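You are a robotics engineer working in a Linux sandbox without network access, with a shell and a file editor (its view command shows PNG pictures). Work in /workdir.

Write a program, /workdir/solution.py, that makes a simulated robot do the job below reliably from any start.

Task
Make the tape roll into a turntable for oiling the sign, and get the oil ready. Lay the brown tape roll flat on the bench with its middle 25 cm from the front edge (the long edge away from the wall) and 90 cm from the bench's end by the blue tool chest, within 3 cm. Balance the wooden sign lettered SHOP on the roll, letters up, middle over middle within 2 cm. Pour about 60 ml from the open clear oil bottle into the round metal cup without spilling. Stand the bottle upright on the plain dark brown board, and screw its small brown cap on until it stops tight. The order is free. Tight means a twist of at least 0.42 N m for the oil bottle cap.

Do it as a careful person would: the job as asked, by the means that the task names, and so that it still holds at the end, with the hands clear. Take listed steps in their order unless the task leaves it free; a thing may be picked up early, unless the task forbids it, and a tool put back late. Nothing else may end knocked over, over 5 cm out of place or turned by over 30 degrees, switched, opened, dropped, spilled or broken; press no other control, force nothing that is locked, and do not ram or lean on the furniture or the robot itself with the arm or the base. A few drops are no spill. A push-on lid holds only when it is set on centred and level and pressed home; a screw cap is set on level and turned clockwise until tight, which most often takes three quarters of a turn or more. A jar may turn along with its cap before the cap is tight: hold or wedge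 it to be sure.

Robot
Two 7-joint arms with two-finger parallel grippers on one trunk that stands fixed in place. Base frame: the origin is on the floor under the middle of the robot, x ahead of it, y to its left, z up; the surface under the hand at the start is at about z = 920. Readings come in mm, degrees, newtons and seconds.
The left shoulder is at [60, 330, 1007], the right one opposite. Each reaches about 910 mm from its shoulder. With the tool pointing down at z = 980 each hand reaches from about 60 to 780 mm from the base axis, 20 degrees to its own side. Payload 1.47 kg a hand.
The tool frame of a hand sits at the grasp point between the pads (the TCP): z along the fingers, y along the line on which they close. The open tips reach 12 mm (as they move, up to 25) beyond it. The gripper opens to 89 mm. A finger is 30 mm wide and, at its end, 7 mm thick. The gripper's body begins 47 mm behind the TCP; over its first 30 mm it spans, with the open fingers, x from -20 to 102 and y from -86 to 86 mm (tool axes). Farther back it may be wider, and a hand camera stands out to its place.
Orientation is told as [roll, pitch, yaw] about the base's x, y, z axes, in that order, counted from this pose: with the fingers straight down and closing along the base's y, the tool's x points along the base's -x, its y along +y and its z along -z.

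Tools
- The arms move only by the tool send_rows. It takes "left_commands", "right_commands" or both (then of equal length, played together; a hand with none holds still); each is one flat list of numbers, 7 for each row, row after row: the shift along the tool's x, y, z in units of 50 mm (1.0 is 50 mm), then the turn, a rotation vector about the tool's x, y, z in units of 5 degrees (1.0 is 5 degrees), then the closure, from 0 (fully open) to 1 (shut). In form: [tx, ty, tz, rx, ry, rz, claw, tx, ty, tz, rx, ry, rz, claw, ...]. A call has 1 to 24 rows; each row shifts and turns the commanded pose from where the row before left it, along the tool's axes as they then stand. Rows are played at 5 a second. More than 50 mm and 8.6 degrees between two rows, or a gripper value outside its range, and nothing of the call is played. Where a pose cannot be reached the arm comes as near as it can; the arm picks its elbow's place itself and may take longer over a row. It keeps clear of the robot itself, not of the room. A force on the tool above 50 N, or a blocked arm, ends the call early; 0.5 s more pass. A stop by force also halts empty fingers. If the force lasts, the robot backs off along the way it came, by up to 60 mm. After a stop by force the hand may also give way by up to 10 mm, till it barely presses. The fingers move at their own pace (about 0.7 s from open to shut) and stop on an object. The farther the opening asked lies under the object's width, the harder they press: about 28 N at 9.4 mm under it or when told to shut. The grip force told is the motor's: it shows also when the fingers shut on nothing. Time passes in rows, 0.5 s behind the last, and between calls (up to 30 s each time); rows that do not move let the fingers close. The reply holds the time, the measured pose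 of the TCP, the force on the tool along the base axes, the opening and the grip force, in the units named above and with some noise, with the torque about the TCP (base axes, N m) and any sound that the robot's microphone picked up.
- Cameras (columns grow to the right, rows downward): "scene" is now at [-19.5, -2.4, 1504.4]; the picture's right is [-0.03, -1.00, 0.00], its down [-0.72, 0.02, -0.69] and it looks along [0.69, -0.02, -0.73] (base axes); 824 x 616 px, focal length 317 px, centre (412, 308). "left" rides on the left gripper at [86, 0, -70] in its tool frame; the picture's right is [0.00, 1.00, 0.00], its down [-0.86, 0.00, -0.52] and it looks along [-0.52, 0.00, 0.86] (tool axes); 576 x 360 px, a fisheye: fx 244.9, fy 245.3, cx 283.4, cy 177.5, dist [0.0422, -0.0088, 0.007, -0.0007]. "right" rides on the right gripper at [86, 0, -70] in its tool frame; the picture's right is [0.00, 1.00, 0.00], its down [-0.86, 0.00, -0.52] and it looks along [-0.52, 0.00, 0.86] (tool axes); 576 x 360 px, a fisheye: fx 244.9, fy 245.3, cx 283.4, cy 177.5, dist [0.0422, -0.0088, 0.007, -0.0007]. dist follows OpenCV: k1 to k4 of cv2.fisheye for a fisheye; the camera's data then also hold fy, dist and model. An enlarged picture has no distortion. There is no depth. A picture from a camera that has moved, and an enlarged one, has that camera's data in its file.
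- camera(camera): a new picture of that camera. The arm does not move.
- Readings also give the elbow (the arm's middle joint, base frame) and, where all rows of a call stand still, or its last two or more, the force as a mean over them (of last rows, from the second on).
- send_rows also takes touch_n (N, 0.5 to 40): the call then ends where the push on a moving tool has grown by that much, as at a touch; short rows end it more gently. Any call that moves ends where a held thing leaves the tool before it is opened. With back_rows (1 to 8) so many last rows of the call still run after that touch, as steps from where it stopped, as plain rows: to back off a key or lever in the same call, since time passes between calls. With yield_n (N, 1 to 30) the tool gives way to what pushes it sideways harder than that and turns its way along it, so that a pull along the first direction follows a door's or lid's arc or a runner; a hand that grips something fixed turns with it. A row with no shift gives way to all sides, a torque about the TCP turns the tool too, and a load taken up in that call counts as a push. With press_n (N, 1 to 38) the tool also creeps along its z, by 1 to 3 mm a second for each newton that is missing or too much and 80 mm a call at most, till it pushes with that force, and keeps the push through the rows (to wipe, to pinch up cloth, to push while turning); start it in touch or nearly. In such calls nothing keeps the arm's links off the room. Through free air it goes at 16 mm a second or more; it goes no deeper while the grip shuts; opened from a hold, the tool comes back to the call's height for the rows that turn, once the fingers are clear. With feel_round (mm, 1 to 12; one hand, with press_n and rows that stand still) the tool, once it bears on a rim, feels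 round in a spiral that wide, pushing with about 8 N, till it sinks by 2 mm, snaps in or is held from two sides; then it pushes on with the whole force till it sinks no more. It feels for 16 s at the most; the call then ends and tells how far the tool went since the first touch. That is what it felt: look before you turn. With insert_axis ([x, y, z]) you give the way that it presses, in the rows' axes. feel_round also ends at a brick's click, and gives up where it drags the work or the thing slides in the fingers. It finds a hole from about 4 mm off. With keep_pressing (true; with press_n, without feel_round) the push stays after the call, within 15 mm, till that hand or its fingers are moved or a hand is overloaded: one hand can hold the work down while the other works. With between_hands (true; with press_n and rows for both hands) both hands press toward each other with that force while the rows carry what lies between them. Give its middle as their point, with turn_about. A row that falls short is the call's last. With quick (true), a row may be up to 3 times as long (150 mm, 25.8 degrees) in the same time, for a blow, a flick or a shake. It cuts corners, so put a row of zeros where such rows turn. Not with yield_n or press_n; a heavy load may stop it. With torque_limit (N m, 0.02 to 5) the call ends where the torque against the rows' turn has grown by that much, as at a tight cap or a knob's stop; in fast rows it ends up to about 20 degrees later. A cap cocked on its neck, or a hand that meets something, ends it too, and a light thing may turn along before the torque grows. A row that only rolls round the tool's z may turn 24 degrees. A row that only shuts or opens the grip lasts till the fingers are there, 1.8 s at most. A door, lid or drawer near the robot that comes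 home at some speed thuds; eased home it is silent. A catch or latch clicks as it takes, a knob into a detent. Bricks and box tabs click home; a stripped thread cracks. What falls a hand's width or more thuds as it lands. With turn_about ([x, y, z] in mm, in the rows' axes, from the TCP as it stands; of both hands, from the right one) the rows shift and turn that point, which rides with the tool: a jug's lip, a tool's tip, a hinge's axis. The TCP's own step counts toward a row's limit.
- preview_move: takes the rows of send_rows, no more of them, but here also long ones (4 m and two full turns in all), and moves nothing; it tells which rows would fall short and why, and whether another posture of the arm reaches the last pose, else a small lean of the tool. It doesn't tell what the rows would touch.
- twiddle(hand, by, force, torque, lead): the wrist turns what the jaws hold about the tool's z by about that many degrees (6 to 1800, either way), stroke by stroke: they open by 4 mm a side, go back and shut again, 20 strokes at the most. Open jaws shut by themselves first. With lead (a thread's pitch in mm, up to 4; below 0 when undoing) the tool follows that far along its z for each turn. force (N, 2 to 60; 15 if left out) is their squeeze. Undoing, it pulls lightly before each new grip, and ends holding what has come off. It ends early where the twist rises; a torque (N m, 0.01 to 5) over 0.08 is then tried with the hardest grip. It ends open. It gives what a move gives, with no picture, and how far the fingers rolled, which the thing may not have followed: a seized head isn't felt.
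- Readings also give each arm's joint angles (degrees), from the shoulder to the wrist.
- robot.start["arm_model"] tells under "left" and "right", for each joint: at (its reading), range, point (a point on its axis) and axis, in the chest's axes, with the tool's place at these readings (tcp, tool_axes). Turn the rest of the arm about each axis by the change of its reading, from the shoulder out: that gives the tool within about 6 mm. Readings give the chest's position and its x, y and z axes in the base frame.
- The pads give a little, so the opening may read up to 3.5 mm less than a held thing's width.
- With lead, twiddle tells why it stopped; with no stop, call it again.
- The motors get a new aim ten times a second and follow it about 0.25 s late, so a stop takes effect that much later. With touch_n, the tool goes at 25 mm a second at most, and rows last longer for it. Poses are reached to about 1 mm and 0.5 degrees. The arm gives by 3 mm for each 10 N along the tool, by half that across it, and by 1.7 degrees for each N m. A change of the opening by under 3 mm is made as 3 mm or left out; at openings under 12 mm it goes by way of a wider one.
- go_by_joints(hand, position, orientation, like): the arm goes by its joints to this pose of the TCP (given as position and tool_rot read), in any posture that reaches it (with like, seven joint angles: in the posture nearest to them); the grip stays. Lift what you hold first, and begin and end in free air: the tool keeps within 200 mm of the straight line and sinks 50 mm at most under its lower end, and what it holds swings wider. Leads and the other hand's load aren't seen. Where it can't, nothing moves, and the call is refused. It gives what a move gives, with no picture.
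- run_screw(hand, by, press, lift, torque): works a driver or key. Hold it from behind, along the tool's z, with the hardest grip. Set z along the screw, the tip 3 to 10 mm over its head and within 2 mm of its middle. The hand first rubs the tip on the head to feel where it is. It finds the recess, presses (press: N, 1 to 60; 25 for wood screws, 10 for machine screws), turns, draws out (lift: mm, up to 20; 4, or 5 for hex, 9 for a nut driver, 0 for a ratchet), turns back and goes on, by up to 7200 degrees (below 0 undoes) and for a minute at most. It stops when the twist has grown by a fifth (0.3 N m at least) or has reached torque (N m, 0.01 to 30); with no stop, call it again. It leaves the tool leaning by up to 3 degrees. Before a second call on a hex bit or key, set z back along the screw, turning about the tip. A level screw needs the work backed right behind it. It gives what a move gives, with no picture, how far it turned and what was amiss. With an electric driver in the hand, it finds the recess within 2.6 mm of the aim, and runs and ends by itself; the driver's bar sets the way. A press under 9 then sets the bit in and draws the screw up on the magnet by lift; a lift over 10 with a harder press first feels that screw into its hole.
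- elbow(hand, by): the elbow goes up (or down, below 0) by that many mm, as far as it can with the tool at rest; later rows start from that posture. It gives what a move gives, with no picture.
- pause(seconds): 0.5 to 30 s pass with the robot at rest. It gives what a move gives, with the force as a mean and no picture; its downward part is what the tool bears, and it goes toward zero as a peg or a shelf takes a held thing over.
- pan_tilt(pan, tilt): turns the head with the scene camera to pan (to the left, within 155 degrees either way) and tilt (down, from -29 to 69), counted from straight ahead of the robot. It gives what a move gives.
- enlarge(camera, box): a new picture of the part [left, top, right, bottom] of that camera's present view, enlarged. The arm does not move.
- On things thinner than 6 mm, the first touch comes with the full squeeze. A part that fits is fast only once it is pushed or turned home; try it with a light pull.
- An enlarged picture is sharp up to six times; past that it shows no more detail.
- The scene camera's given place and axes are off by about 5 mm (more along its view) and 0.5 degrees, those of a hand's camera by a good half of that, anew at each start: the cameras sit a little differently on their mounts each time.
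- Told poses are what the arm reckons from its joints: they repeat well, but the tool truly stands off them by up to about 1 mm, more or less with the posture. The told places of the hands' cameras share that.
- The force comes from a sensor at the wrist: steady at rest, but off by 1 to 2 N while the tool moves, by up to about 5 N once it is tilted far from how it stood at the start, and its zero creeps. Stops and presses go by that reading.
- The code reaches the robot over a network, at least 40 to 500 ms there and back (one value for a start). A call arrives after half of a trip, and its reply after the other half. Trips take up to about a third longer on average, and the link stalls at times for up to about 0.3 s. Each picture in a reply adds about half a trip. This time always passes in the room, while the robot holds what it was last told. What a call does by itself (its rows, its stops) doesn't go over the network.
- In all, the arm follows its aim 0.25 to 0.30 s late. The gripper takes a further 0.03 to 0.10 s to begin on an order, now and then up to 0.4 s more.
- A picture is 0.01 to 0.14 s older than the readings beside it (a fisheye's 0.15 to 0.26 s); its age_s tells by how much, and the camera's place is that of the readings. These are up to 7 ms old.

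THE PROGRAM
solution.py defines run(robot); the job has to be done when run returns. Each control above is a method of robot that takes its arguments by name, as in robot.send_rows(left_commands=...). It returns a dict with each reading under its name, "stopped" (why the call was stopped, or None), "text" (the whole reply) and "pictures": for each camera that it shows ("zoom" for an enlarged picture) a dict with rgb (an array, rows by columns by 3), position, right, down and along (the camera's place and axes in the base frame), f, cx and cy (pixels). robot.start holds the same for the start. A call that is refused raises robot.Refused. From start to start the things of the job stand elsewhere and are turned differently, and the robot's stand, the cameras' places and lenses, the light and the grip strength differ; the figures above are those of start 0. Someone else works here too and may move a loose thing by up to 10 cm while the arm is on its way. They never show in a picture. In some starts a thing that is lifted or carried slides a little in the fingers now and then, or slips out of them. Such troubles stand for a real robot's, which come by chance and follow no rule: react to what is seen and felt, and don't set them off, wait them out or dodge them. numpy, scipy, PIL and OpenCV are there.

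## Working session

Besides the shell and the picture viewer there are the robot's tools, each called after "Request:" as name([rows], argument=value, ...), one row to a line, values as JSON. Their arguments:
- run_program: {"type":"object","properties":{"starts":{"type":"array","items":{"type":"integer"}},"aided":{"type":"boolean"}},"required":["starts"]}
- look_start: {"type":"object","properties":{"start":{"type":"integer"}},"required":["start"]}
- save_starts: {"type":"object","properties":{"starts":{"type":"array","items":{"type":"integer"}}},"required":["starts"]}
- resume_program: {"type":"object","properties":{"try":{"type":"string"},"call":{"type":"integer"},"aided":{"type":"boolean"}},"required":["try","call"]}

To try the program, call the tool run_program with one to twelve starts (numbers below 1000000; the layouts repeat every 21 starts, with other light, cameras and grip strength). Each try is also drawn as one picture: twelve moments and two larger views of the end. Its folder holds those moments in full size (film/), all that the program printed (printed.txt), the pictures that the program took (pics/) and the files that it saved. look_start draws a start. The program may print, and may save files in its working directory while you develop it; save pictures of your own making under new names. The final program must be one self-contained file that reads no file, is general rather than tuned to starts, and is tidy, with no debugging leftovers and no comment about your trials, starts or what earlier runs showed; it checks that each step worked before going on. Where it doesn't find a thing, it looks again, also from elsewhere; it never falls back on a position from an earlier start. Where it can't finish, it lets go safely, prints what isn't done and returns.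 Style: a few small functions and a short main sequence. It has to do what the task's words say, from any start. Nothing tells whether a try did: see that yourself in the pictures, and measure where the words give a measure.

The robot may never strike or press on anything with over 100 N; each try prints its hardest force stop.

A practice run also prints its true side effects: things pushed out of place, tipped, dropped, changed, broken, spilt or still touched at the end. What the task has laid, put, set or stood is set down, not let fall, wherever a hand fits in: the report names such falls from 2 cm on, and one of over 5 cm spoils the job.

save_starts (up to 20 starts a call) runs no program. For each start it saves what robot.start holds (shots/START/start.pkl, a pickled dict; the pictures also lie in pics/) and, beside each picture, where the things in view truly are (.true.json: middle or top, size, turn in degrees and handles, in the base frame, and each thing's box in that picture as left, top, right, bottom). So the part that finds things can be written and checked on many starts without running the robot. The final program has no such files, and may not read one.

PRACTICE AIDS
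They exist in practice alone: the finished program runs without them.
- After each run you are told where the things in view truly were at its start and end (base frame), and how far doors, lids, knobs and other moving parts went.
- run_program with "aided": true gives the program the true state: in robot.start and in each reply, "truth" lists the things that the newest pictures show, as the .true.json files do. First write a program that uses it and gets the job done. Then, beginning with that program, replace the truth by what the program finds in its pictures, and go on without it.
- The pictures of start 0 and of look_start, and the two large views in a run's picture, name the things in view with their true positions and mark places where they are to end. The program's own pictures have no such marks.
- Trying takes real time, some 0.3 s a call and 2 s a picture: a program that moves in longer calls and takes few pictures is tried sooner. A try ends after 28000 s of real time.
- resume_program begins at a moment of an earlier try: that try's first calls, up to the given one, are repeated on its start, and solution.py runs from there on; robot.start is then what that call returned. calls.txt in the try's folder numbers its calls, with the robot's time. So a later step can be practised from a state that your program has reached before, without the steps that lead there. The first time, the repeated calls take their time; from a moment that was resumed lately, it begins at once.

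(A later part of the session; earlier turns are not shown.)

Request:
run_program(starts=[0,1,2,5,9,11,12,16], aided=true)

```text
start 0: the program crashed; ended at 11 s after 11 calls; force stops 0; side effects: none; picture: runs/009_start0/film.png
truly, at the start (base frame, mm): tape roll middle [371.0, -196.0, 937.0], turned 95.0 degrees; bench wing top top [820.0, 130.0, 920.0], turned -90.0 degrees; engraved shop sign middle [751.0, -344.0, 929.0], turned -90.0 degrees; finishing oil bottle middle [692.0, -133.0, 1004.0], turned 15.0 degrees; oil cup middle [482.0, 329.0, 950.0], turned 3.0 degrees; walnut blank middle [675.0, 54.0, 929.0], turned 4.0 degrees; oil bottle cap middle [450.0, -60.0, 928.0], turned -90.0 degrees; sanding block middle [685.0, 255.0, 935.0], turned -18.0 degrees
truly, at the end (base frame, mm): tape roll middle [371.0, -196.0, 937.0], turned 95.0 degrees; bench wing top top [820.0, 130.0, 920.0], turned -90.0 degrees; engraved shop sign middle [751.0, -344.0, 929.0], turned -90.0 degrees; finishing oil bottle middle [692.0, -133.0, 1004.0], turned 15.0 degrees; oil cup middle [482.0, 329.0, 950.0], turned 3.0 degrees; walnut blank middle [675.0, 54.0, 929.0], turned 4.0 degrees; rubber stamp middle [650.0, 475.0, 959.0], turned -78.0 degrees; job card middle [660.0, 620.0, 920.0], turned -97.0 degrees; sponge middle [675.0, 365.0, 936.0]
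Traceback (most recent call last):
  File "solution.py", line 202, in run
    foot,axis=take_bottle(); L.rest(1); w0=L.get('mean force')[2]
              ~~~~~~~~~~~^^
  File "solution.py", line 188, in take_bottle
    p=b-110*f+290*UP; L.jump(p,lean(az,60),like_side(b)); L.look(b+84*UP,110,'bottle look'); L.show('look','bottle')
                      ~~~~~~^^^^^^^^^^^^^^^^^^^^^^^^^^^^
  File "solution.py", line 147, in jump
    def jump(s,p,R,like): s.r=s.robot.go_by_joints(hand=s.hand,position=[float(v) for v in p],orientation=[float(v) for v in rpy_of(R)],like=[float(v) for v in like])
                              ~~~~~~~~~~~~~~~~~~~~^^^^^^^^^^^^^^^^^^^^^^^^^^^^^^^^^^^^^^^^^^^^^^^^^^^^^^^^^^^^^^^^^^^^^^^^^^^^^^^^^^^^^^^^^^^^^^^^^^^^^^^^^^^^^^^^^^^^
  File "solution.py", line 129, in f
    s.n+=1; r=getattr(s.robot,name)(**kw); s.note(r,name,kw); return r
              ~~~~~~~~~~~~~~~~~~~~~^^^^^^
Refused: it found no way there; nothing moved

start 1: the program ran to its end; ended at 179 s after 115 calls; force stops 0; side effects: none; picture: runs/009_start1/film.png
truly, at the start (base frame, mm): tape roll middle [380.0, -229.0, 937.0], turned 2.0 degrees; bench wing top top [770.0, 180.0, 920.0], turned -90.0 degrees; engraved shop sign middle [596.0, -304.0, 929.0], turned -90.0 degrees; finishing oil bottle middle [412.0, -115.0, 1004.0], turned 153.0 degrees; oil cup middle [470.0, 414.0, 950.0], turned 22.0 degrees; walnut blank middle [599.0, 80.0, 929.0], turned -68.0 degrees; oil bottle cap middle [400.0, -10.0, 928.0], turned -90.0 degrees; sanding block middle [635.0, 305.0, 935.0], turned -18.0 degrees
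truly, at the end (base frame, mm): tape roll middle [533.0, -91.0, 937.0], turned -88.0 degrees; bench wing top top [770.0, 180.0, 920.0], turned -90.0 degrees; engraved shop sign middle [532.0, -91.0, 964.0], turned -90.0 degrees; finishing oil bottle middle [602.0, 84.0, 1022.0], turned -172.0 degrees; oil cup middle [470.0, 414.0, 950.0], turned 22.0 degrees; walnut blank middle [599.0, 80.0, 929.0], turned -68.0 degrees; rubber stamp middle [600.0, 525.0, 959.0], turned -78.0 degrees; sponge middle [625.0, 415.0, 936.0]; job card middle [610.0, 670.0, 920.0], turned -97.0 degrees; bench brush middle [735.0, 440.0, 959.0], turned -88.0 degrees; sanding block middle [635.0, 305.0, 935.0], turned -18.0 degrees
 -72.0, 1121.0], -82.0, 0)
on neck 64 89.3 [539.6 -71.0 1105.2] [0.0 0.1 -61.5] [0.6 0.3 0.2] [-0.09 0.06 0.01] 33.3 27.6 [ 32  15  -5  76   1  90 -91] elb 1277 ([538.0, -70.0, 1087.0], -82.0, 0)
   MOVED oil bottle cap [538.0, -70.0, 1087.0] -> [538.0, -70.0, 1084.0] 11.0 0 call 65 115.0 [535.9, -63.3, 997.9] [539.3, -69.9, 1102.6]
    65 twiddle ['fingers rolled: 253.0', 'strokes: 4', 'stopped: the twist at the wrist rose to the torque asked for']
twiddled 66 115.0 [539.3 -69.9 1102.6] [-0.2 0.1 -149.5] [0.1 0.4 -0.2] [-0.07 0.01 0.0] 49.7 0.0 [32 15 -5 76  2 89 -3] elb 1277 ([538.0, -70.0, 1084.0], 11.0, 0)
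holder 66 115.0 [535.9 -63.3 997.9] [0.0 -60.4 -81.5] [-1.2 -1.1 1.9] [0.2 0.03 0.09] 60.8 26.8 [ -4  13  36 116  77  38  68] elb 1282 ([538.0, -70.0, 1004.0], -164.0, 0)
over 72 123.7 [599.2 87.7 1073.7] [-0.3 -60.0 -89.2] [-0.6 -0.9 -0.5] [0.29 -0.05 0.07] 60.8 26.7 [-16  15  24 100  58  70  74] elb 1277 ([600.0, 82.0, 1080.0], -171.0, 1)
stood 76 127.1 [599.3 88.2 1016.2] [0.7 -60.0 -90.5] [-0.5 -0.1 1.5] [0.22 -0.02 0.07] 60.8 26.7 [-15  18  24 104  60  66  68] elb 1269 ([601.0, 83.0, 1022.0], -172.0, 1)
grip tape 88 143.1 [380.5 -228.7 948.1] [0.4 0.4 -90.0] [-0.3 0.1 2.6] [-0.04 0.02 -0.01] 69.7 27.9 [ 18 -26   0 145   0  60 -73] elb 1293 ([380.0, -229.0, 937.0], 2.0, 0)
lift tape 89 144.1 [380.8 -228.6 962.8] [0.4 0.4 -90.0] [0.1 -0.1 -0.7] [0.01 0.02 0.0] 69.7 27.2 [ 18 -26   0 143   0  63 -73] elb 1292 ([380.0, -229.0, 952.0], 2.0, 0)
over tape 92 147.9 [534.9 -88.9 976.1] [0.1 -0.3 -179.6] [0.0 0.2 -0.9] [-0.04 0.0 0.01] 69.7 27.8 [ 16  12  12 101  -3  68  28] elb 1282 ([534.0, -89.0, 966.0], -88.0, 1)
put tape 96 153.7 [534.7 -91.1 1007.5] [0.1 -0.3 180.0] [0.2 0.2 -0.1] [-0.03 0.04 0.0] 88.9 0.1 [16 11 12 97 -2 73 28] elb 1285 ([533.0, -91.0, 937.0], -88.0, 0)
grip sign 104 164.1 [595.9 -304.1 941.1] [0.1 -0.4 -90.1] [-0.2 0.2 0.2] [0.06 -0.02 0.02] 74.9 27.7 [  0  14   4 104  -2  62 -86] elb 1278 ([595.0, -304.0, 929.0], -90.0, 0)
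lift sign 105 165.1 [595.7 -304.1 956.0] [0.1 -0.4 -90.1] [0.1 0.1 -1.7] [-0.02 0.02 0.0] 74.9 27.9 [  0  13   4 102  -1  64 -86] elb 1279 ([595.0, -304.0, 944.0], -90.0, 0)
over sign 108 168.8 [532.6 -90.5 1006.2] [0.1 0.0 -90.1] [0.2 -0.1 -1.7] [0.01 0.04 0.0] 74.9 27.8 [ 14  11  14  98  -3  72 -61] elb 1286 ([532.0, -91.0, 994.0], -90.0, 0)
put sign 112 174.3 [532.9 -91.3 1036.3] [0.1 0.0 -90.1] [0.3 0.1 -0.2] [-0.02 0.04 0.0] 88.4 0.0 [ 14  10  14  93  -3  77 -61] elb 1285 ([532.0, -91.0, 964.0], -90.0, 0)

start 2: the program ran to its end; ended at 200 s after 115 calls; force stops 0; side effects: none; picture: runs/009_start2/film.png
truly, at the start (base frame, mm): tape roll middle [517.0, -258.0, 937.0], turned 96.0 degrees; bench wing top top [770.0, 180.0, 920.0], turned -90.0 degrees; engraved shop sign middle [630.0, -367.0, 929.0], turned -90.0 degrees; finishing oil bottle middle [318.0, 9.0, 1004.0], turned 89.0 degrees; oil cup middle [393.0, 227.0, 950.0], turned -173.0 degrees; walnut blank middle [552.0, 69.0, 929.0], turned 87.0 degrees; oil bottle cap middle [400.0, -10.0, 928.0], turned -90.0 degrees
truly, at the end (base frame, mm): tape roll middle [454.0, -61.0, 937.0], turned 91.0 degrees; bench wing top top [770.0, 180.0, 920.0], turned -90.0 degrees; engraved shop sign middle [627.0, -367.0, 929.0], turned -92.0 degrees; finishing oil bottle middle [552.0, 68.0, 1022.0], turned 128.0 degrees; oil cup middle [393.0, 227.0, 950.0], turned -173.0 degrees; walnut blank middle [552.0, 69.0, 929.0], turned 87.0 degrees; rubber stamp middle [600.0, 525.0, 959.0], turned -78.0 degrees; sponge middle [625.0, 415.0, 936.0]; job card middle [610.0, 670.0, 920.0], turned -97.0 degrees; bench brush middle [735.0, 440.0, 959.0], turned -88.0 degrees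; sanding block middle [635.0, 305.0, 935.0], turned -18.0 degrees

over 72 136.0 [552.7 76.7 1073.5] [0.1 -60.0 -96.5] [0.7 0.2 -1.7] [-0.01 0.06 -0.1] 59.1 27.8 [  1  10   5 104  61  78  69] elb 1287 ([551.0, 69.0, 1079.0], 128.0, 0)
stood 76 140.2 [553.4 76.4 1016.2] [0.1 -60.1 -96.5] [0.2 0.6 0.5] [-0.01 0.01 -0.01] 59.1 27.5 [  2  13   5 108  63  74  63] elb 1280 ([552.0, 68.0, 1022.0], 128.0, 0)
grip tape 88 159.9 [516.8 -257.5 948.1] [0.3 0.1 -179.9] [-0.2 0.1 0.3] [-0.01 -0.03 0.0] 69.3 27.9 [  9   0   1 120   0  60   9] elb 1300 ([517.0, -256.0, 937.0], 97.0, 0)
lift tape 89 161.1 [517.3 -257.7 961.8] [0.3 -0.3 -179.9] [0.4 0.0 -1.2] [0.0 0.05 0.0] 69.3 27.7 [  8  -1   1 118   0  62   9] elb 1300 ([517.0, -256.0, 951.0], 97.0, 0)
over tape 92 164.4 [535.1 -89.8 977.5] [-0.1 0.2 -180.0] [0.4 -0.1 -0.5] [0.0 0.05 0.0] 69.3 27.5 [ 18  12   9 101  -2  67  28] elb 1283 ([535.0, -88.0, 967.0], 96.0, 0)
put tape 96 170.4 [534.6 -90.1 1007.9] [-0.1 -0.3 -179.9] [0.2 -0.2 -0.1] [0.02 0.04 0.0] 88.8 0.0 [18 11 10 97 -2 73 28] elb 1285 ([534.0, -88.0, 937.0], 97.0, 0)
grip sign 104 182.4 [629.5 -366.6 939.8] [0.1 -0.3 -90.2] [-0.1 0.2 0.1] [-0.21 0.06 -0.02] 74.9 28.1 [ -4  20   0  95   0  64 -93] elb 1262 ([630.0, -368.0, 929.0], -90.0, 0)
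lift sign 105 183.6 [629.6 -366.5 954.8] [0.1 -0.3 -90.2] [0.2 -0.1 -1.7] [0.01 0.04 0.0] 74.9 28.1 [ -4  20   0  93   0  67 -93] elb 1265 ([630.0, -368.0, 944.0], -90.0, 0)
   SLID engraved shop sign [-1.  0. 11.] [ 0.  7. 78.] [627.0, -367.0, 929.0] -92.0 0 call 106 185.2 4.3 3.2 [0.4, 0.2, 0.3]
    106 send_rows ['stopped in row 3 (right hand): the held thing left the tool; the commanded pose is now the measured one']
   MOVED tape roll [534.0, -88.0, 937.0] -> [477.0, -65.0, 937.0] 97.0 0 call 107 188.3 [420.0, 520.0, 1230.1] [534.0, -88.8, 1005.7]
   SLID engraved shop sign [ 0.  7. 78.] [-279.   91.   77.] [627.0, -367.0, 929.0] -92.0 0 call 107 188.3 0.0 20.2 [0.3, -0.1, -0.1]
over sign 108 188.3 [534.0 -88.8 1005.7] [0.3 0.0 -89.7] [0.3 -0.1 -0.1] [0.0 0.05 0.01] 0.0 20.2 [ 15  11  13  98  -3  72 -61] elb 1284 ([627.0, -367.0, 929.0], -92.0, 0)
   SLID engraved shop sign [-279.   91.   77.] [-280.   93.   41.] [627.0, -367.0, 929.0] -92.0 0 call 109 191.8 0.0 21.1 [0.1, -0.1, 0.3]
   MOVED tape roll [477.0, -65.0, 937.0] -> [454.0, -61.0, 937.0] 91.0 0 call 110 193.4 [419.9, 520.1, 1230.1] [534.0, -87.0, 970.2]
put sign 112 194.8 [533.5 -87.2 1029.8] [0.0 0.1 -90.0] [0.4 0.1 -0.2] [-0.02 0.07 0.0] 88.8 0.1 [ 15  11  14  94  -2  76 -61] elb 1284 ([627.0, -367.0, 929.0], -92.0, 0)

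start 5: the program ran to its end; ended at 182 s after 115 calls; force stops 0; side effects: none; picture: runs/009_start5/film.png
truly, at the start (base frame, mm): tape roll middle [343.0, -356.0, 937.0], turned -6.0 degrees; bench wing top top [720.0, 130.0, 920.0], turned -90.0 degrees; engraved shop sign middle [442.0, -340.0, 929.0], turned -90.0 degrees; finishing oil bottle middle [312.0, 157.0, 1004.0], turned 102.0 degrees; oil cup middle [449.0, 228.0, 950.0], turned 3.0 degrees; walnut blank middle [609.0, -21.0, 929.0], turned -8.0 degrees; oil bottle cap middle [350.0, -60.0, 928.0], turned -90.0 degrees; sanding block middle [585.0, 255.0, 935.0], turned -18.0 degrees; sponge middle [575.0, 365.0, 936.0]
truly, at the end (base frame, mm): tape roll middle [485.0, -139.0, 937.0], turned -6.0 degrees; bench wing top top [720.0, 130.0, 920.0], turned -90.0 degrees; engraved shop sign middle [463.0, -249.0, 949.0], turned -85.0 degrees; finishing oil bottle middle [609.0, -22.0, 1022.0], turned 131.0 degrees; oil cup middle [449.0, 228.0, 950.0], turned 3.0 degrees; walnut blank middle [609.0, -21.0, 929.0], turned -8.0 degrees; rubber stamp middle [550.0, 475.0, 959.0], turned -78.0 degrees; job card middle [560.0, 620.0, 920.0], turned -97.0 degrees; sponge middle [575.0, 365.0, 936.0]; bench brush middle [685.0, 390.0, 959.0], turned -88.0 degrees; sanding block middle [585.0, 255.0, 935.0], turned -18.0 degrees; ink pad middle [735.0, 615.0, 928.0], turned -90.0 degrees
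 wrist rose to the torque asked for']
twiddled 66 115.2 [465.1 29.1 1103.0] [0.0 -0.1 -135.6] [-0.1 -0.2 -0.2] [0.03 -0.01 0.0] 49.3 0.1 [39 14  3 77 -1 89 -2] elb 1277 ([465.0, 28.0, 1084.0], 45.0, 0)
holder 66 115.2 [468.2 37.1 998.0] [0.3 -59.9 -116.7] [-2.7 0.4 0.4] [0.06 -0.33 0.31] 59.1 25.9 [ 32  14 -23 109  61  89  53] elb 1279 ([465.0, 28.0, 1004.0], 108.0, 0)
over 72 124.6 [609.8 -13.4 1074.3] [-0.2 -60.2 -93.3] [-2.4 0.8 -1.6] [-0.08 -0.22 0.26] 59.1 25.8 [ 31  23 -20  88  72  76  75] elb 1256 ([610.0, -23.0, 1081.0], 131.0, 1)
stood 76 128.3 [609.0 -12.1 1016.1] [-0.3 -60.1 -92.8] [-2.1 0.6 0.0] [-0.02 -0.23 0.22] 59.1 26.0 [ 33  26 -22  93  75  73  69] elb 1249 ([609.0, -22.0, 1022.0], 131.0, 1)
grip tape 88 146.9 [343.2 -356.5 949.7] [-0.2 0.2 -179.9] [-0.4 -0.1 2.3] [0.03 0.05 -0.01] 69.3 28.0 [ -5 -37   0 152   0  65  -5] elb 1272 ([343.0, -357.0, 937.0], -6.0, 0)
lift tape 89 148.0 [343.1 -356.6 963.4] [-0.2 0.1 -179.9] [0.1 -0.1 -1.0] [0.02 0.01 0.0] 69.3 27.7 [ -5 -38   0 150   0  67  -5] elb 1271 ([343.0, -356.0, 951.0], -6.0, 0)
over tape 92 152.0 [485.0 -139.3 977.6] [0.1 0.2 -179.9] [0.3 0.2 -0.8] [-0.02 0.05 0.0] 69.3 27.9 [  4  -1  20 117   0  64  24] elb 1301 ([484.0, -139.0, 965.0], -6.0, 0)
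put tape 96 157.4 [484.4 -140.4 1010.0] [0.0 -0.2 -179.9] [0.2 -0.2 -0.4] [0.04 0.03 -0.01] 88.9 0.0 [  4  -2  19 112   1  70  23] elb 1301 ([485.0, -140.0, 937.0], -6.0, 0)
grip sign 104 168.2 [441.8 -340.6 940.7] [0.0 0.0 -90.1] [-0.6 0.1 1.2] [0.32 0.01 0.09] 74.9 28.4 [ -1 -15  -1 137   0  58 -91] elb 1303 ([442.0, -340.0, 929.0], -90.0, 0)
lift sign 105 169.2 [441.9 -340.6 956.1] [0.0 0.0 -90.1] [0.0 0.0 -1.8] [0.01 0.01 -0.01] 74.9 27.5 [ -1 -16  -1 135   0  61 -91] elb 1302 ([442.0, -340.0, 944.0], -90.0, 0)
   SLID engraved shop sign [ 1. -0. 11.] [-55.  -8.  58.] [463.0, -249.0, 949.0] -85.0 12 call 107 172.6 0.0 22.0 [0.0, -0.2, 0.2]
    107 send_rows ['stopped in row 7 (right hand): the held thing left the tool; the commanded pose is now the measured one']
over sign 108 172.6 [471.1 -194.0 1006.6] [0.0 -0.3 -90.2] [0.0 -0.2 0.2] [0.04 0.0 0.0] 0.0 22.0 [  7  -8  11 119   1  69 -73] elb 1304 ([463.0, -249.0, 949.0], -85.0, 12)
   SLID engraved shop sign [-55.  -8.  58.] [-66. -11.  51.] [463.0, -249.0, 949.0] -85.0 12 call 109 174.7 0.0 22.6 [-0.6, 0.0, 0.6]
put sign 112 177.6 [473.4 -183.1 1059.4] [-0.1 -0.2 -90.2] [-0.1 -0.2 -0.1] [0.05 0.0 -0.01] 88.9 0.0 [  8  -8  11 110   1  78 -71] elb 1303 ([463.0, -249.0, 949.0], -85.0, 12)

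start 9: the program ran to its end; ended at 179 s after 115 calls; force stops 0; side effects: none; picture: runs/009_start9/film.png
truly, at the start (base frame, mm): tape roll middle [401.0, -223.0, 937.0], turned -179.0 degrees; bench wing top top [820.0, 130.0, 920.0], turned -90.0 degrees; engraved shop sign middle [734.0, -154.0, 929.0], turned -90.0 degrees; finishing oil bottle middle [550.0, 252.0, 1004.0], turned 145.0 degrees; oil cup middle [409.0, 332.0, 950.0], turned -8.0 degrees; walnut blank middle [721.0, 70.0, 929.0], turned 13.0 degrees; oil bottle cap middle [450.0, -60.0, 928.0], turned -90.0 degrees
truly, at the end (base frame, mm): tape roll middle [586.0, -142.0, 937.0], turned 97.0 degrees; bench wing top top [820.0, 130.0, 920.0], turned -90.0 degrees; engraved shop sign middle [587.0, -143.0, 964.0], turned -90.0 degrees; finishing oil bottle middle [721.0, 71.0, 1022.0], turned 150.0 degrees; oil cup middle [409.0, 332.0, 950.0], turned -8.0 degrees; walnut blank middle [721.0, 70.0, 929.0], turned 13.0 degrees; rubber stamp middle [650.0, 475.0, 959.0], turned -78.0 degrees; job card middle [660.0, 620.0, 920.0], turned -97.0 degrees; sponge middle [675.0, 365.0, 936.0]
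rist rose to the torque asked for']
twiddled 66 113.5 [404.9 77.2 1110.0] [0.1 0.0 -128.3] [0.0 0.4 -0.3] [-0.06 0.0 -0.01] 50.4 0.0 [41 13 11 78 -2 90  0] elb 1282 ([405.0, 76.0, 1084.0], 75.0, 1)
holder 66 113.5 [409.3 83.7 998.4] [0.5 -60.4 -122.6] [0.5 0.9 0.7] [0.01 -0.05 0.03] 59.2 27.8 [-11   6  19 119  51  90  49] elb 1293 ([405.0, 76.0, 1004.0], 103.0, 1)
over 72 123.8 [720.0 77.3 1072.8] [-0.6 -59.8 -73.9] [0.8 1.3 -1.1] [0.04 0.09 -0.15] 59.2 27.8 [-3 29 14 80 58 57 87] elb 1238 ([722.0, 69.0, 1079.0], 151.0, 1)
stood 76 127.2 [719.2 77.4 1016.3] [0.5 -60.0 -74.9] [0.6 1.4 0.8] [0.03 0.06 -0.11] 59.2 27.4 [-3 32 15 85 62 53 79] elb 1230 ([722.0, 69.0, 1022.0], 150.0, 1)
grip tape 88 143.8 [401.3 -222.3 948.9] [-0.1 -0.1 -89.9] [-0.9 0.5 3.1] [-0.11 -0.02 -0.01] 69.6 27.5 [ 17 -20   0 140   0  60 -73] elb 1299 ([401.0, -223.0, 937.0], -179.0, 0)
lift tape 89 144.9 [400.6 -222.6 963.4] [-0.1 -0.1 -89.9] [-0.3 0.3 -0.4] [-0.05 -0.03 -0.01] 69.6 27.5 [ 17 -21   0 139   0  63 -73] elb 1298 ([401.0, -223.0, 952.0], -179.0, 0)
over tape 92 148.8 [585.3 -139.2 979.0] [0.2 0.0 -179.6] [-0.2 0.5 -0.5] [-0.08 -0.03 0.0] 69.6 27.6 [16 17  5 94 -2 70 21] elb 1271 ([585.0, -139.0, 967.0], 92.0, 0)
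   SLID tape roll [-0. -0. 11.] [-1.  3. 40.] [585.0, -142.0, 937.0] 97.0 0 call 93 150.3 47.6 4.1 [-1.6, -0.2, 7.7]
put tape 96 153.8 [585.1 -139.8 1032.5] [0.0 0.1 180.0] [-0.4 0.7 0.0] [-0.12 -0.06 -0.01] 88.8 0.1 [16 16  5 86 -2 78 21] elb 1274 ([586.0, -142.0, 937.0], 97.0, 0)
    102 send_rows ['right hand out of reach, approached as far as the arm can: row 3 (row 3: the arm is stretched; short by 8.0 mm and 0.0 degrees)']
grip sign 104 164.4 [733.8 -153.5 940.1] [0.1 0.0 -90.3] [0.0 0.9 -0.1] [-0.21 0.01 0.0] 75.2 27.5 [ 15  58   0  34   0  88 -75] elb 1118 ([734.0, -154.0, 929.0], -90.0, 0)
lift sign 105 165.5 [733.0 -154.4 954.8] [0.2 0.0 -90.3] [-0.5 0.7 -1.7] [-0.11 -0.07 0.0] 75.2 27.9 [ 15  61   0  26   0  93 -75] elb 1104 ([733.0, -155.0, 944.0], -90.0, 0)
    106 send_rows ['right hand out of reach, approached as far as the arm can: row 1 (row 1: the arm is stretched; short by 18.0 mm and 0.0 degrees)']
over sign 108 168.5 [584.8 -142.5 1006.3] [0.0 -0.1 -89.9] [-0.2 0.9 -1.7] [-0.14 -0.04 0.0] 75.2 27.6 [ 18  16   2  90  -1  74 -70] elb 1273 ([585.0, -143.0, 995.0], -90.0, 0)
put sign 112 174.3 [586.3 -142.2 1034.7] [0.0 -0.1 -89.9] [-0.3 0.5 -0.4] [-0.08 -0.04 -0.01] 88.4 0.0 [ 18  16   2  85  -1  78 -70] elb 1273 ([587.0, -143.0, 964.0], -90.0, 0)

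start 11: the program ran to its end; ended at 180 s after 115 calls; force stops 0; side effects: marker was pushed out of place; blank walnut was pushed out of place; plaque was pushed out of place; picture: runs/009_start11/film.png
truly, at the start (base frame, mm): tape roll middle [353.0, -252.0, 937.0], turned 173.0 degrees; bench wing top top [770.0, 180.0, 920.0], turned -90.0 degrees; engraved shop sign middle [708.0, -142.0, 929.0], turned -90.0 degrees; finishing oil bottle middle [374.0, 188.0, 1004.0], turned 46.0 degrees; oil cup middle [395.0, 363.0, 950.0], turned -120.0 degrees; walnut blank middle [674.0, 131.0, 929.0], turned -88.0 degrees; oil bottle cap middle [400.0, -10.0, 928.0], turned -90.0 degrees; sanding block middle [635.0, 305.0, 935.0], turned -18.0 degrees
truly, at the end (base frame, mm): tape roll middle [536.0, -90.0, 937.0], turned 83.0 degrees; bench wing top top [770.0, 180.0, 920.0], turned -90.0 degrees; engraved shop sign middle [536.0, -90.0, 964.0], turned -90.0 degrees; finishing oil bottle middle [729.0, 130.0, 1004.0], turned 89.0 degrees; oil cup middle [395.0, 363.0, 950.0], turned -120.0 degrees; walnut blank middle [800.0, 186.0, 929.0], turned -77.0 degrees; rubber stamp middle [600.0, 525.0, 959.0], turned -78.0 degrees; sponge middle [625.0, 415.0, 936.0]; job card middle [610.0, 670.0, 920.0], turned -97.0 degrees; bench brush middle [735.0, 440.0, 959.0], turned -88.0 degrees; sanding block middle [635.0, 305.0, 935.0], turned -18.0 degrees
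ing oil bottle [50. -0. 40.] [49. -3. 44.] [672.0, 126.0, 1008.0] 90.0 6 call 72 124.9 38.4 27.5 [-0.8, 0.3, -0.7]
   MOVED walnut blank [674.0, 131.0, 929.0] -> [743.0, 171.0, 929.0] -82.0 0 call 72 124.9 [672.4, 139.5, 1072.9] [300.1, -559.8, 1230.3]
over 72 124.9 [672.4 139.5 1072.9] [-0.4 -59.8 -78.5] [-0.8 0.3 -0.7] [0.06 0.17 -0.05] 38.4 27.5 [-37  28  49  92  44  57  85] elb 1249 ([672.0, 126.0, 1008.0], 90.0, 6)
   SLID finishing oil bottle [49. -3. 44.] [44. -3. 47.] [735.0, 149.0, 1007.0] 89.0 14 call 75 127.5 39.9 27.6 [-1.1, 0.2, 5.0]
   MOVED walnut blank [743.0, 171.0, 929.0] -> [800.0, 186.0, 929.0] -77.0 0 call 75 127.5 [736.6, 171.5, 1067.6] [299.6, -560.1, 1230.3]
    75 send_rows ['stopped in row 7 (left hand): the held thing left the tool; the commanded pose is now the measured one']
stood 76 128.5 [737.1 170.7 1067.6] [-5.1 -62.5 -75.2] [-2.1 -0.8 0.7] [-0.12 0.29 -0.04] 39.9 27.9 [-30  44  45  70  35  65  91] elb 1191 ([736.0, 149.0, 1007.0], 89.0, 13)
   SLID finishing oil bottle [44. -2. 47.] [ 38. -15.  65.] [729.0, 130.0, 1004.0] 89.0 0 call 77 129.7 88.4 0.0 [0.1, 0.1, 0.1]
grip tape 88 144.6 [353.0 -251.9 949.1] [0.4 0.0 -90.0] [-0.8 0.3 1.9] [-0.1 0.01 0.01] 69.3 27.0 [ 16 -33  -1 150  -1  63 -74] elb 1281 ([353.0, -252.0, 937.0], 173.0, 0)
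lift tape 89 145.6 [353.5 -251.9 963.0] [0.4 0.0 -90.0] [0.1 0.5 -1.4] [-0.06 0.02 0.01] 69.3 27.0 [ 16 -34  -1 148  -1  65 -74] elb 1280 ([354.0, -252.0, 951.0], 173.0, 0)
over tape 92 149.4 [535.4 -89.6 978.3] [-0.2 0.1 -179.9] [0.0 0.5 -1.6] [-0.07 0.0 0.01] 69.3 27.2 [ 14  12  14 101  -3  68  29] elb 1283 ([535.0, -89.0, 967.0], 84.0, 1)
put tape 96 154.9 [535.5 -89.9 1009.3] [-0.2 0.0 179.8] [0.0 0.5 -0.5] [-0.07 -0.01 0.01] 88.8 0.1 [14 11 14 97 -3 72 29] elb 1285 ([536.0, -90.0, 937.0], 83.0, 0)
grip sign 104 165.4 [708.5 -141.7 941.0] [-0.1 0.1 -90.1] [-1.2 -0.9 0.6] [0.27 -0.15 0.08] 74.8 27.6 [ 15  47   2  53  -1  80 -73] elb 1170 ([708.0, -142.0, 929.0], -90.0, 0)
lift sign 105 166.4 [708.3 -141.7 955.5] [-0.2 0.1 -90.1] [-0.1 0.4 -2.2] [-0.05 -0.01 0.01] 74.8 27.8 [ 15  47   2  50  -1  83 -73] elb 1168 ([708.0, -142.0, 943.0], -90.0, 0)
over sign 108 170.0 [536.1 -90.1 1005.8] [-0.1 0.1 -90.1] [-0.1 0.1 -1.8] [-0.01 -0.03 0.01] 74.8 27.9 [ 22  11   6  97  -1  72 -62] elb 1284 ([536.0, -90.0, 994.0], -90.0, 0)
put sign 112 175.5 [536.2 -89.6 1035.7] [0.2 0.0 -90.1] [-0.2 0.4 -0.7] [-0.06 -0.04 0.01] 88.4 0.0 [ 21  11   6  93  -1  76 -62] elb 1285 ([536.0, -90.0, 964.0], -90.0, 0)

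start 12: the program ran to its end; ended at 203 s after 115 calls; force stops 0; side effects: none; picture: runs/009_start12/film.png
truly, at the start (base frame, mm): tape roll middle [421.0, -229.0, 937.0], turned -176.0 degrees; bench wing top top [770.0, 130.0, 920.0], turned -90.0 degrees; engraved shop sign middle [686.0, -299.0, 929.0], turned -90.0 degrees; finishing oil bottle middle [358.0, 49.0, 1004.0], turned 115.0 degrees; oil cup middle [536.0, 3.0, 950.0], turned 173.0 degrees; walnut blank middle [677.0, -54.0, 929.0], turned 88.0 degrees; oil bottle cap middle [400.0, -60.0, 928.0], turned -90.0 degrees; sanding block middle [635.0, 255.0, 935.0], turned -18.0 degrees
truly, at the end (base frame, mm): tape roll middle [533.0, -140.0, 937.0], turned 94.0 degrees; bench wing top top [770.0, 130.0, 920.0], turned -90.0 degrees; engraved shop sign middle [534.0, -143.0, 971.0], turned -89.0 degrees; finishing oil bottle middle [677.0, -56.0, 1022.0], turned 167.0 degrees; oil cup middle [536.0, 3.0, 950.0], turned 173.0 degrees; walnut blank middle [677.0, -54.0, 929.0], turned 88.0 degrees; rubber stamp middle [600.0, 475.0, 959.0], turned -78.0 degrees; job card middle [610.0, 620.0, 920.0], turned -97.0 degrees; sponge middle [625.0, 365.0, 936.0]; bench brush middle [735.0, 390.0, 959.0], turned -88.0 degrees
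2  72  -7  91 -86] elb 1270 ([434.0, 80.0, 1086.0], 18.0, 0)
   MOVED oil bottle cap [434.0, 80.0, 1086.0] -> [433.0, 78.0, 1084.0] 111.0 0 call 65 130.8 [437.5, 88.0, 997.8] [433.9, 80.3, 1102.0]
    65 twiddle ['fingers rolled: 252.0', 'strokes: 4', 'stopped: the twist at the wrist rose to the torque asked for']
twiddled 66 130.8 [433.9 80.3 1102.0] [0.2 0.1 -129.4] [0.0 -0.3 -0.2] [0.05 -0.01 0.0] 50.4 0.0 [36 18 15 73 -5 90  0] elb 1271 ([433.0, 78.0, 1084.0], 111.0, 0)
holder 66 130.8 [437.5 88.0 997.8] [0.2 -59.9 -116.2] [-2.2 1.6 -0.7] [-0.18 -0.16 0.4] 60.5 26.1 [  3   6   4 118  54  87  51] elb 1292 ([433.0, 79.0, 1004.0], 135.0, 0)
over 72 141.8 [676.0 -46.3 1072.2] [-0.3 -60.0 -83.6] [-2.6 0.2 -2.9] [-0.17 -0.18 0.37] 60.5 25.6 [14 31  6 76 62 58 87] elb 1230 ([677.0, -57.0, 1078.0], 167.0, 0)
stood 76 145.9 [676.0 -44.9 1016.0] [0.0 -60.0 -83.8] [-2.2 0.3 -1.1] [-0.17 -0.19 0.32] 60.5 25.8 [14 34  8 81 65 55 80] elb 1222 ([677.0, -55.0, 1022.0], 167.0, 0)
grip tape 88 164.3 [421.5 -229.0 948.2] [0.2 0.1 -90.1] [0.1 -0.4 2.7] [0.03 0.08 -0.01] 69.6 27.9 [ 16 -17   0 138   0  59 -74] elb 1303 ([421.0, -229.0, 937.0], -176.0, 0)
lift tape 89 165.5 [421.1 -229.2 962.5] [0.1 0.1 -90.1] [0.5 -0.4 -0.9] [0.07 0.06 -0.01] 69.6 27.6 [ 16 -18   0 136   0  62 -74] elb 1302 ([420.0, -229.0, 952.0], -176.0, 0)
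over tape 92 169.7 [535.9 -140.4 978.4] [0.2 0.0 179.9] [0.3 -0.6 -0.3] [0.11 0.04 0.0] 69.6 27.1 [ 14   8   9 106  -2  67  23] elb 1289 ([535.0, -140.0, 968.0], 94.0, 0)
put tape 96 175.7 [534.4 -140.5 1007.9] [0.2 -0.1 179.9] [0.4 -0.4 -0.1] [0.08 0.04 -0.01] 88.8 0.1 [ 14   7   9 102  -1  71  23] elb 1292 ([533.0, -140.0, 937.0], 94.0, 0)
grip sign 104 189.2 [685.9 -299.3 940.6] [0.0 0.0 -90.0] [0.1 -0.2 1.9] [0.1 0.07 -0.07] 74.9 27.6 [  1  33   2  76  -1  71 -86] elb 1225 ([686.0, -299.0, 929.0], -90.0, 0)
lift sign 105 190.3 [685.5 -299.3 954.6] [-0.1 0.0 -90.0] [0.1 -0.2 -1.7] [0.04 0.02 0.0] 74.9 28.1 [  1  32   2  75  -1  73 -86] elb 1227 ([685.0, -299.0, 943.0], -90.0, 0)
over sign 108 194.2 [532.2 -140.0 1005.8] [-0.1 0.0 -90.0] [0.3 -0.9 -2.6] [0.13 0.04 0.0] 74.9 27.4 [ 12   6  10 103  -1  71 -67] elb 1292 ([532.0, -140.0, 995.0], -90.0, 0)
   SLID engraved shop sign [ 0. -1. 12.] [-3.  1. 30.] [534.0, -143.0, 971.0] -89.0 11 call 110 197.1 88.8 0.0 [0.5, -0.2, -0.3]
put sign 112 198.5 [532.5 -140.1 1060.6] [-0.1 0.0 -90.0] [0.5 -0.1 -0.4] [0.03 0.06 0.0] 88.8 0.1 [ 12   6  10  94  -1  80 -67] elb 1293 ([534.0, -143.0, 971.0], -89.0, 11)

start 16: the program ran to its end; ended at 230 s after 115 calls; force stops 0; side effects: none; picture: runs/009_start16/film.png
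truly, at the start (base frame, mm): tape roll middle [370.0, -124.0, 937.0], turned -93.0 degrees; bench wing top top [720.0, 180.0, 920.0], turned -90.0 degrees; engraved shop sign middle [637.0, -71.0, 929.0], turned -90.0 degrees; finishing oil bottle middle [527.0, 44.0, 1004.0], turned -167.0 degrees; oil cup middle [324.0, 76.0, 950.0], turned 94.0 degrees; walnut blank middle [597.0, 164.0, 929.0], turned -171.0 degrees; oil bottle cap middle [350.0, -10.0, 928.0], turned -90.0 degrees
truly, at the end (base frame, mm): tape roll middle [485.0, -90.0, 937.0], turned 177.0 degrees; bench wing top top [720.0, 180.0, 920.0], turned -90.0 degrees; engraved shop sign middle [486.0, -90.0, 964.0], turned -90.0 degrees; finishing oil bottle middle [598.0, 165.0, 1022.0], turned -178.0 degrees; oil cup middle [324.0, 76.0, 950.0], turned 94.0 degrees; walnut blank middle [597.0, 164.0, 929.0], turned -171.0 degrees; rubber stamp middle [550.0, 525.0, 959.0], turned -78.0 degrees; sponge middle [575.0, 415.0, 936.0]; job card middle [560.0, 670.0, 920.0], turned -97.0 degrees; bench brush middle [685.0, 440.0, 959.0], turned -88.0 degrees; sanding block middle [585.0, 305.0, 935.0], turned -18.0 degrees; oil bottle cap middle [598.0, 165.0, 1102.0], turned -14.0 degrees; ink pad middle [735.0, 665.0, 928.0], turned -90.0 degrees
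95.9 10.0 1141.8] [0.3 -0.2 -52.0] [0.1 0.7 -0.3] [-0.08 0.01 -0.01] 33.6 28.1 [ 40  19  -3  63   1  97 -90] elb 1265 ([496.0, 10.0, 1123.0], -112.0, 1)
on neck 64 115.2 [496.7 9.9 1104.8] [-0.1 0.2 -52.1] [0.3 0.2 0.6] [-0.03 0.04 0.01] 33.6 28.0 [ 40  17  -2  72   1  90 -90] elb 1271 ([497.0, 10.0, 1086.0], -112.0, 0)
    65 twiddle ['fingers rolled: 253.0', 'strokes: 4', 'stopped: the twist at the wrist rose to the torque asked for']
twiddled 66 141.0 [497.0 10.3 1102.7] [0.1 0.0 -140.0] [0.2 0.0 0.0] [-0.01 0.04 0.01] 50.4 0.1 [40 17 -3 73  1 90 -3] elb 1271 ([496.0, 10.0, 1084.0], -14.0, 0)
holder 66 141.0 [495.0 18.5 998.1] [0.5 -59.9 -85.8] [0.5 -0.3 0.2] [-0.07 -0.03 -0.02] 61.2 27.4 [ -1   0  20 128  77  54  63] elb 1299 ([497.0, 11.0, 1004.0], -178.0, 0)
over 72 153.4 [595.8 173.4 1072.8] [-0.5 -60.2 -84.9] [0.0 -0.2 -1.7] [-0.04 -0.08 0.02] 61.2 27.0 [-12  11   8 103  61  78  70] elb 1285 ([597.0, 166.0, 1079.0], -178.0, 0)
stood 76 159.1 [596.6 172.1 1015.9] [-0.4 -60.2 -85.0] [0.3 -0.4 -0.3] [-0.02 -0.06 -0.03] 61.2 27.2 [-12  14   8 107  62  73  64] elb 1279 ([598.0, 165.0, 1022.0], -178.0, 0)
grip tape 88 181.6 [369.8 -123.4 948.4] [0.1 0.1 -89.9] [-0.3 0.0 2.8] [-0.07 0.0 -0.01] 69.6 27.6 [ 34 -18   0 138   0  59 -56] elb 1301 ([370.0, -124.0, 938.0], -93.0, 0)
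lift tape 89 183.0 [369.4 -123.7 962.2] [-0.1 0.1 -89.9] [0.3 0.4 -0.4] [-0.06 0.05 0.01] 69.6 27.4 [ 34 -18   0 136   0  62 -56] elb 1301 ([370.0, -124.0, 951.0], -93.0, 0)
over tape 92 187.8 [485.2 -89.3 978.2] [0.1 0.3 180.0] [0.4 0.2 -0.4] [-0.05 0.07 0.0] 69.6 27.5 [ 25   3   5 112   0  65  30] elb 1297 ([485.0, -89.0, 968.0], 177.0, 0)
put tape 96 195.3 [485.1 -90.0 1008.3] [0.1 -0.1 -179.9] [0.5 0.4 -0.1] [-0.06 0.08 0.0] 88.9 0.0 [ 25   2   5 107   0  70  30] elb 1297 ([485.0, -90.0, 937.0], 177.0, 0)
grip sign 104 210.6 [636.8 -70.7 941.2] [0.1 0.1 -90.0] [0.6 0.3 0.0] [0.07 0.12 0.02] 74.9 27.6 [ 23  34   1  74  -1  72 -65] elb 1221 ([637.0, -71.0, 929.0], -90.0, 0)
lift sign 105 212.0 [636.7 -70.8 955.9] [0.1 0.0 -90.0] [0.1 0.3 -1.1] [-0.04 0.03 0.01] 74.9 28.0 [ 23  34   1  73  -1  74 -65] elb 1222 ([637.0, -71.0, 943.0], -90.0, 0)
over sign 108 216.2 [485.4 -89.2 1006.9] [-0.1 0.0 -90.1] [0.5 0.4 -1.2] [-0.07 0.08 0.01] 74.9 27.6 [ 25   2   4 108   0  70 -60] elb 1297 ([486.0, -90.0, 995.0], -90.0, 0)
put sign 112 223.8 [485.5 -89.9 1036.8] [-0.1 0.0 -90.1] [0.5 0.3 0.4] [-0.05 0.07 0.01] 88.5 0.2 [ 25   2   5 103   0  75 -60] elb 1298 ([486.0, -90.0, 964.0], -90.0, 0)
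```

```bash
cd /workdir/runs; ls
```

```text
004_start0
005_start3
006_start3
007_start3
008_start3
009_start0
009_start1
009_start11
009_start12
009_start16
009_start2
009_start5
009_start9
```

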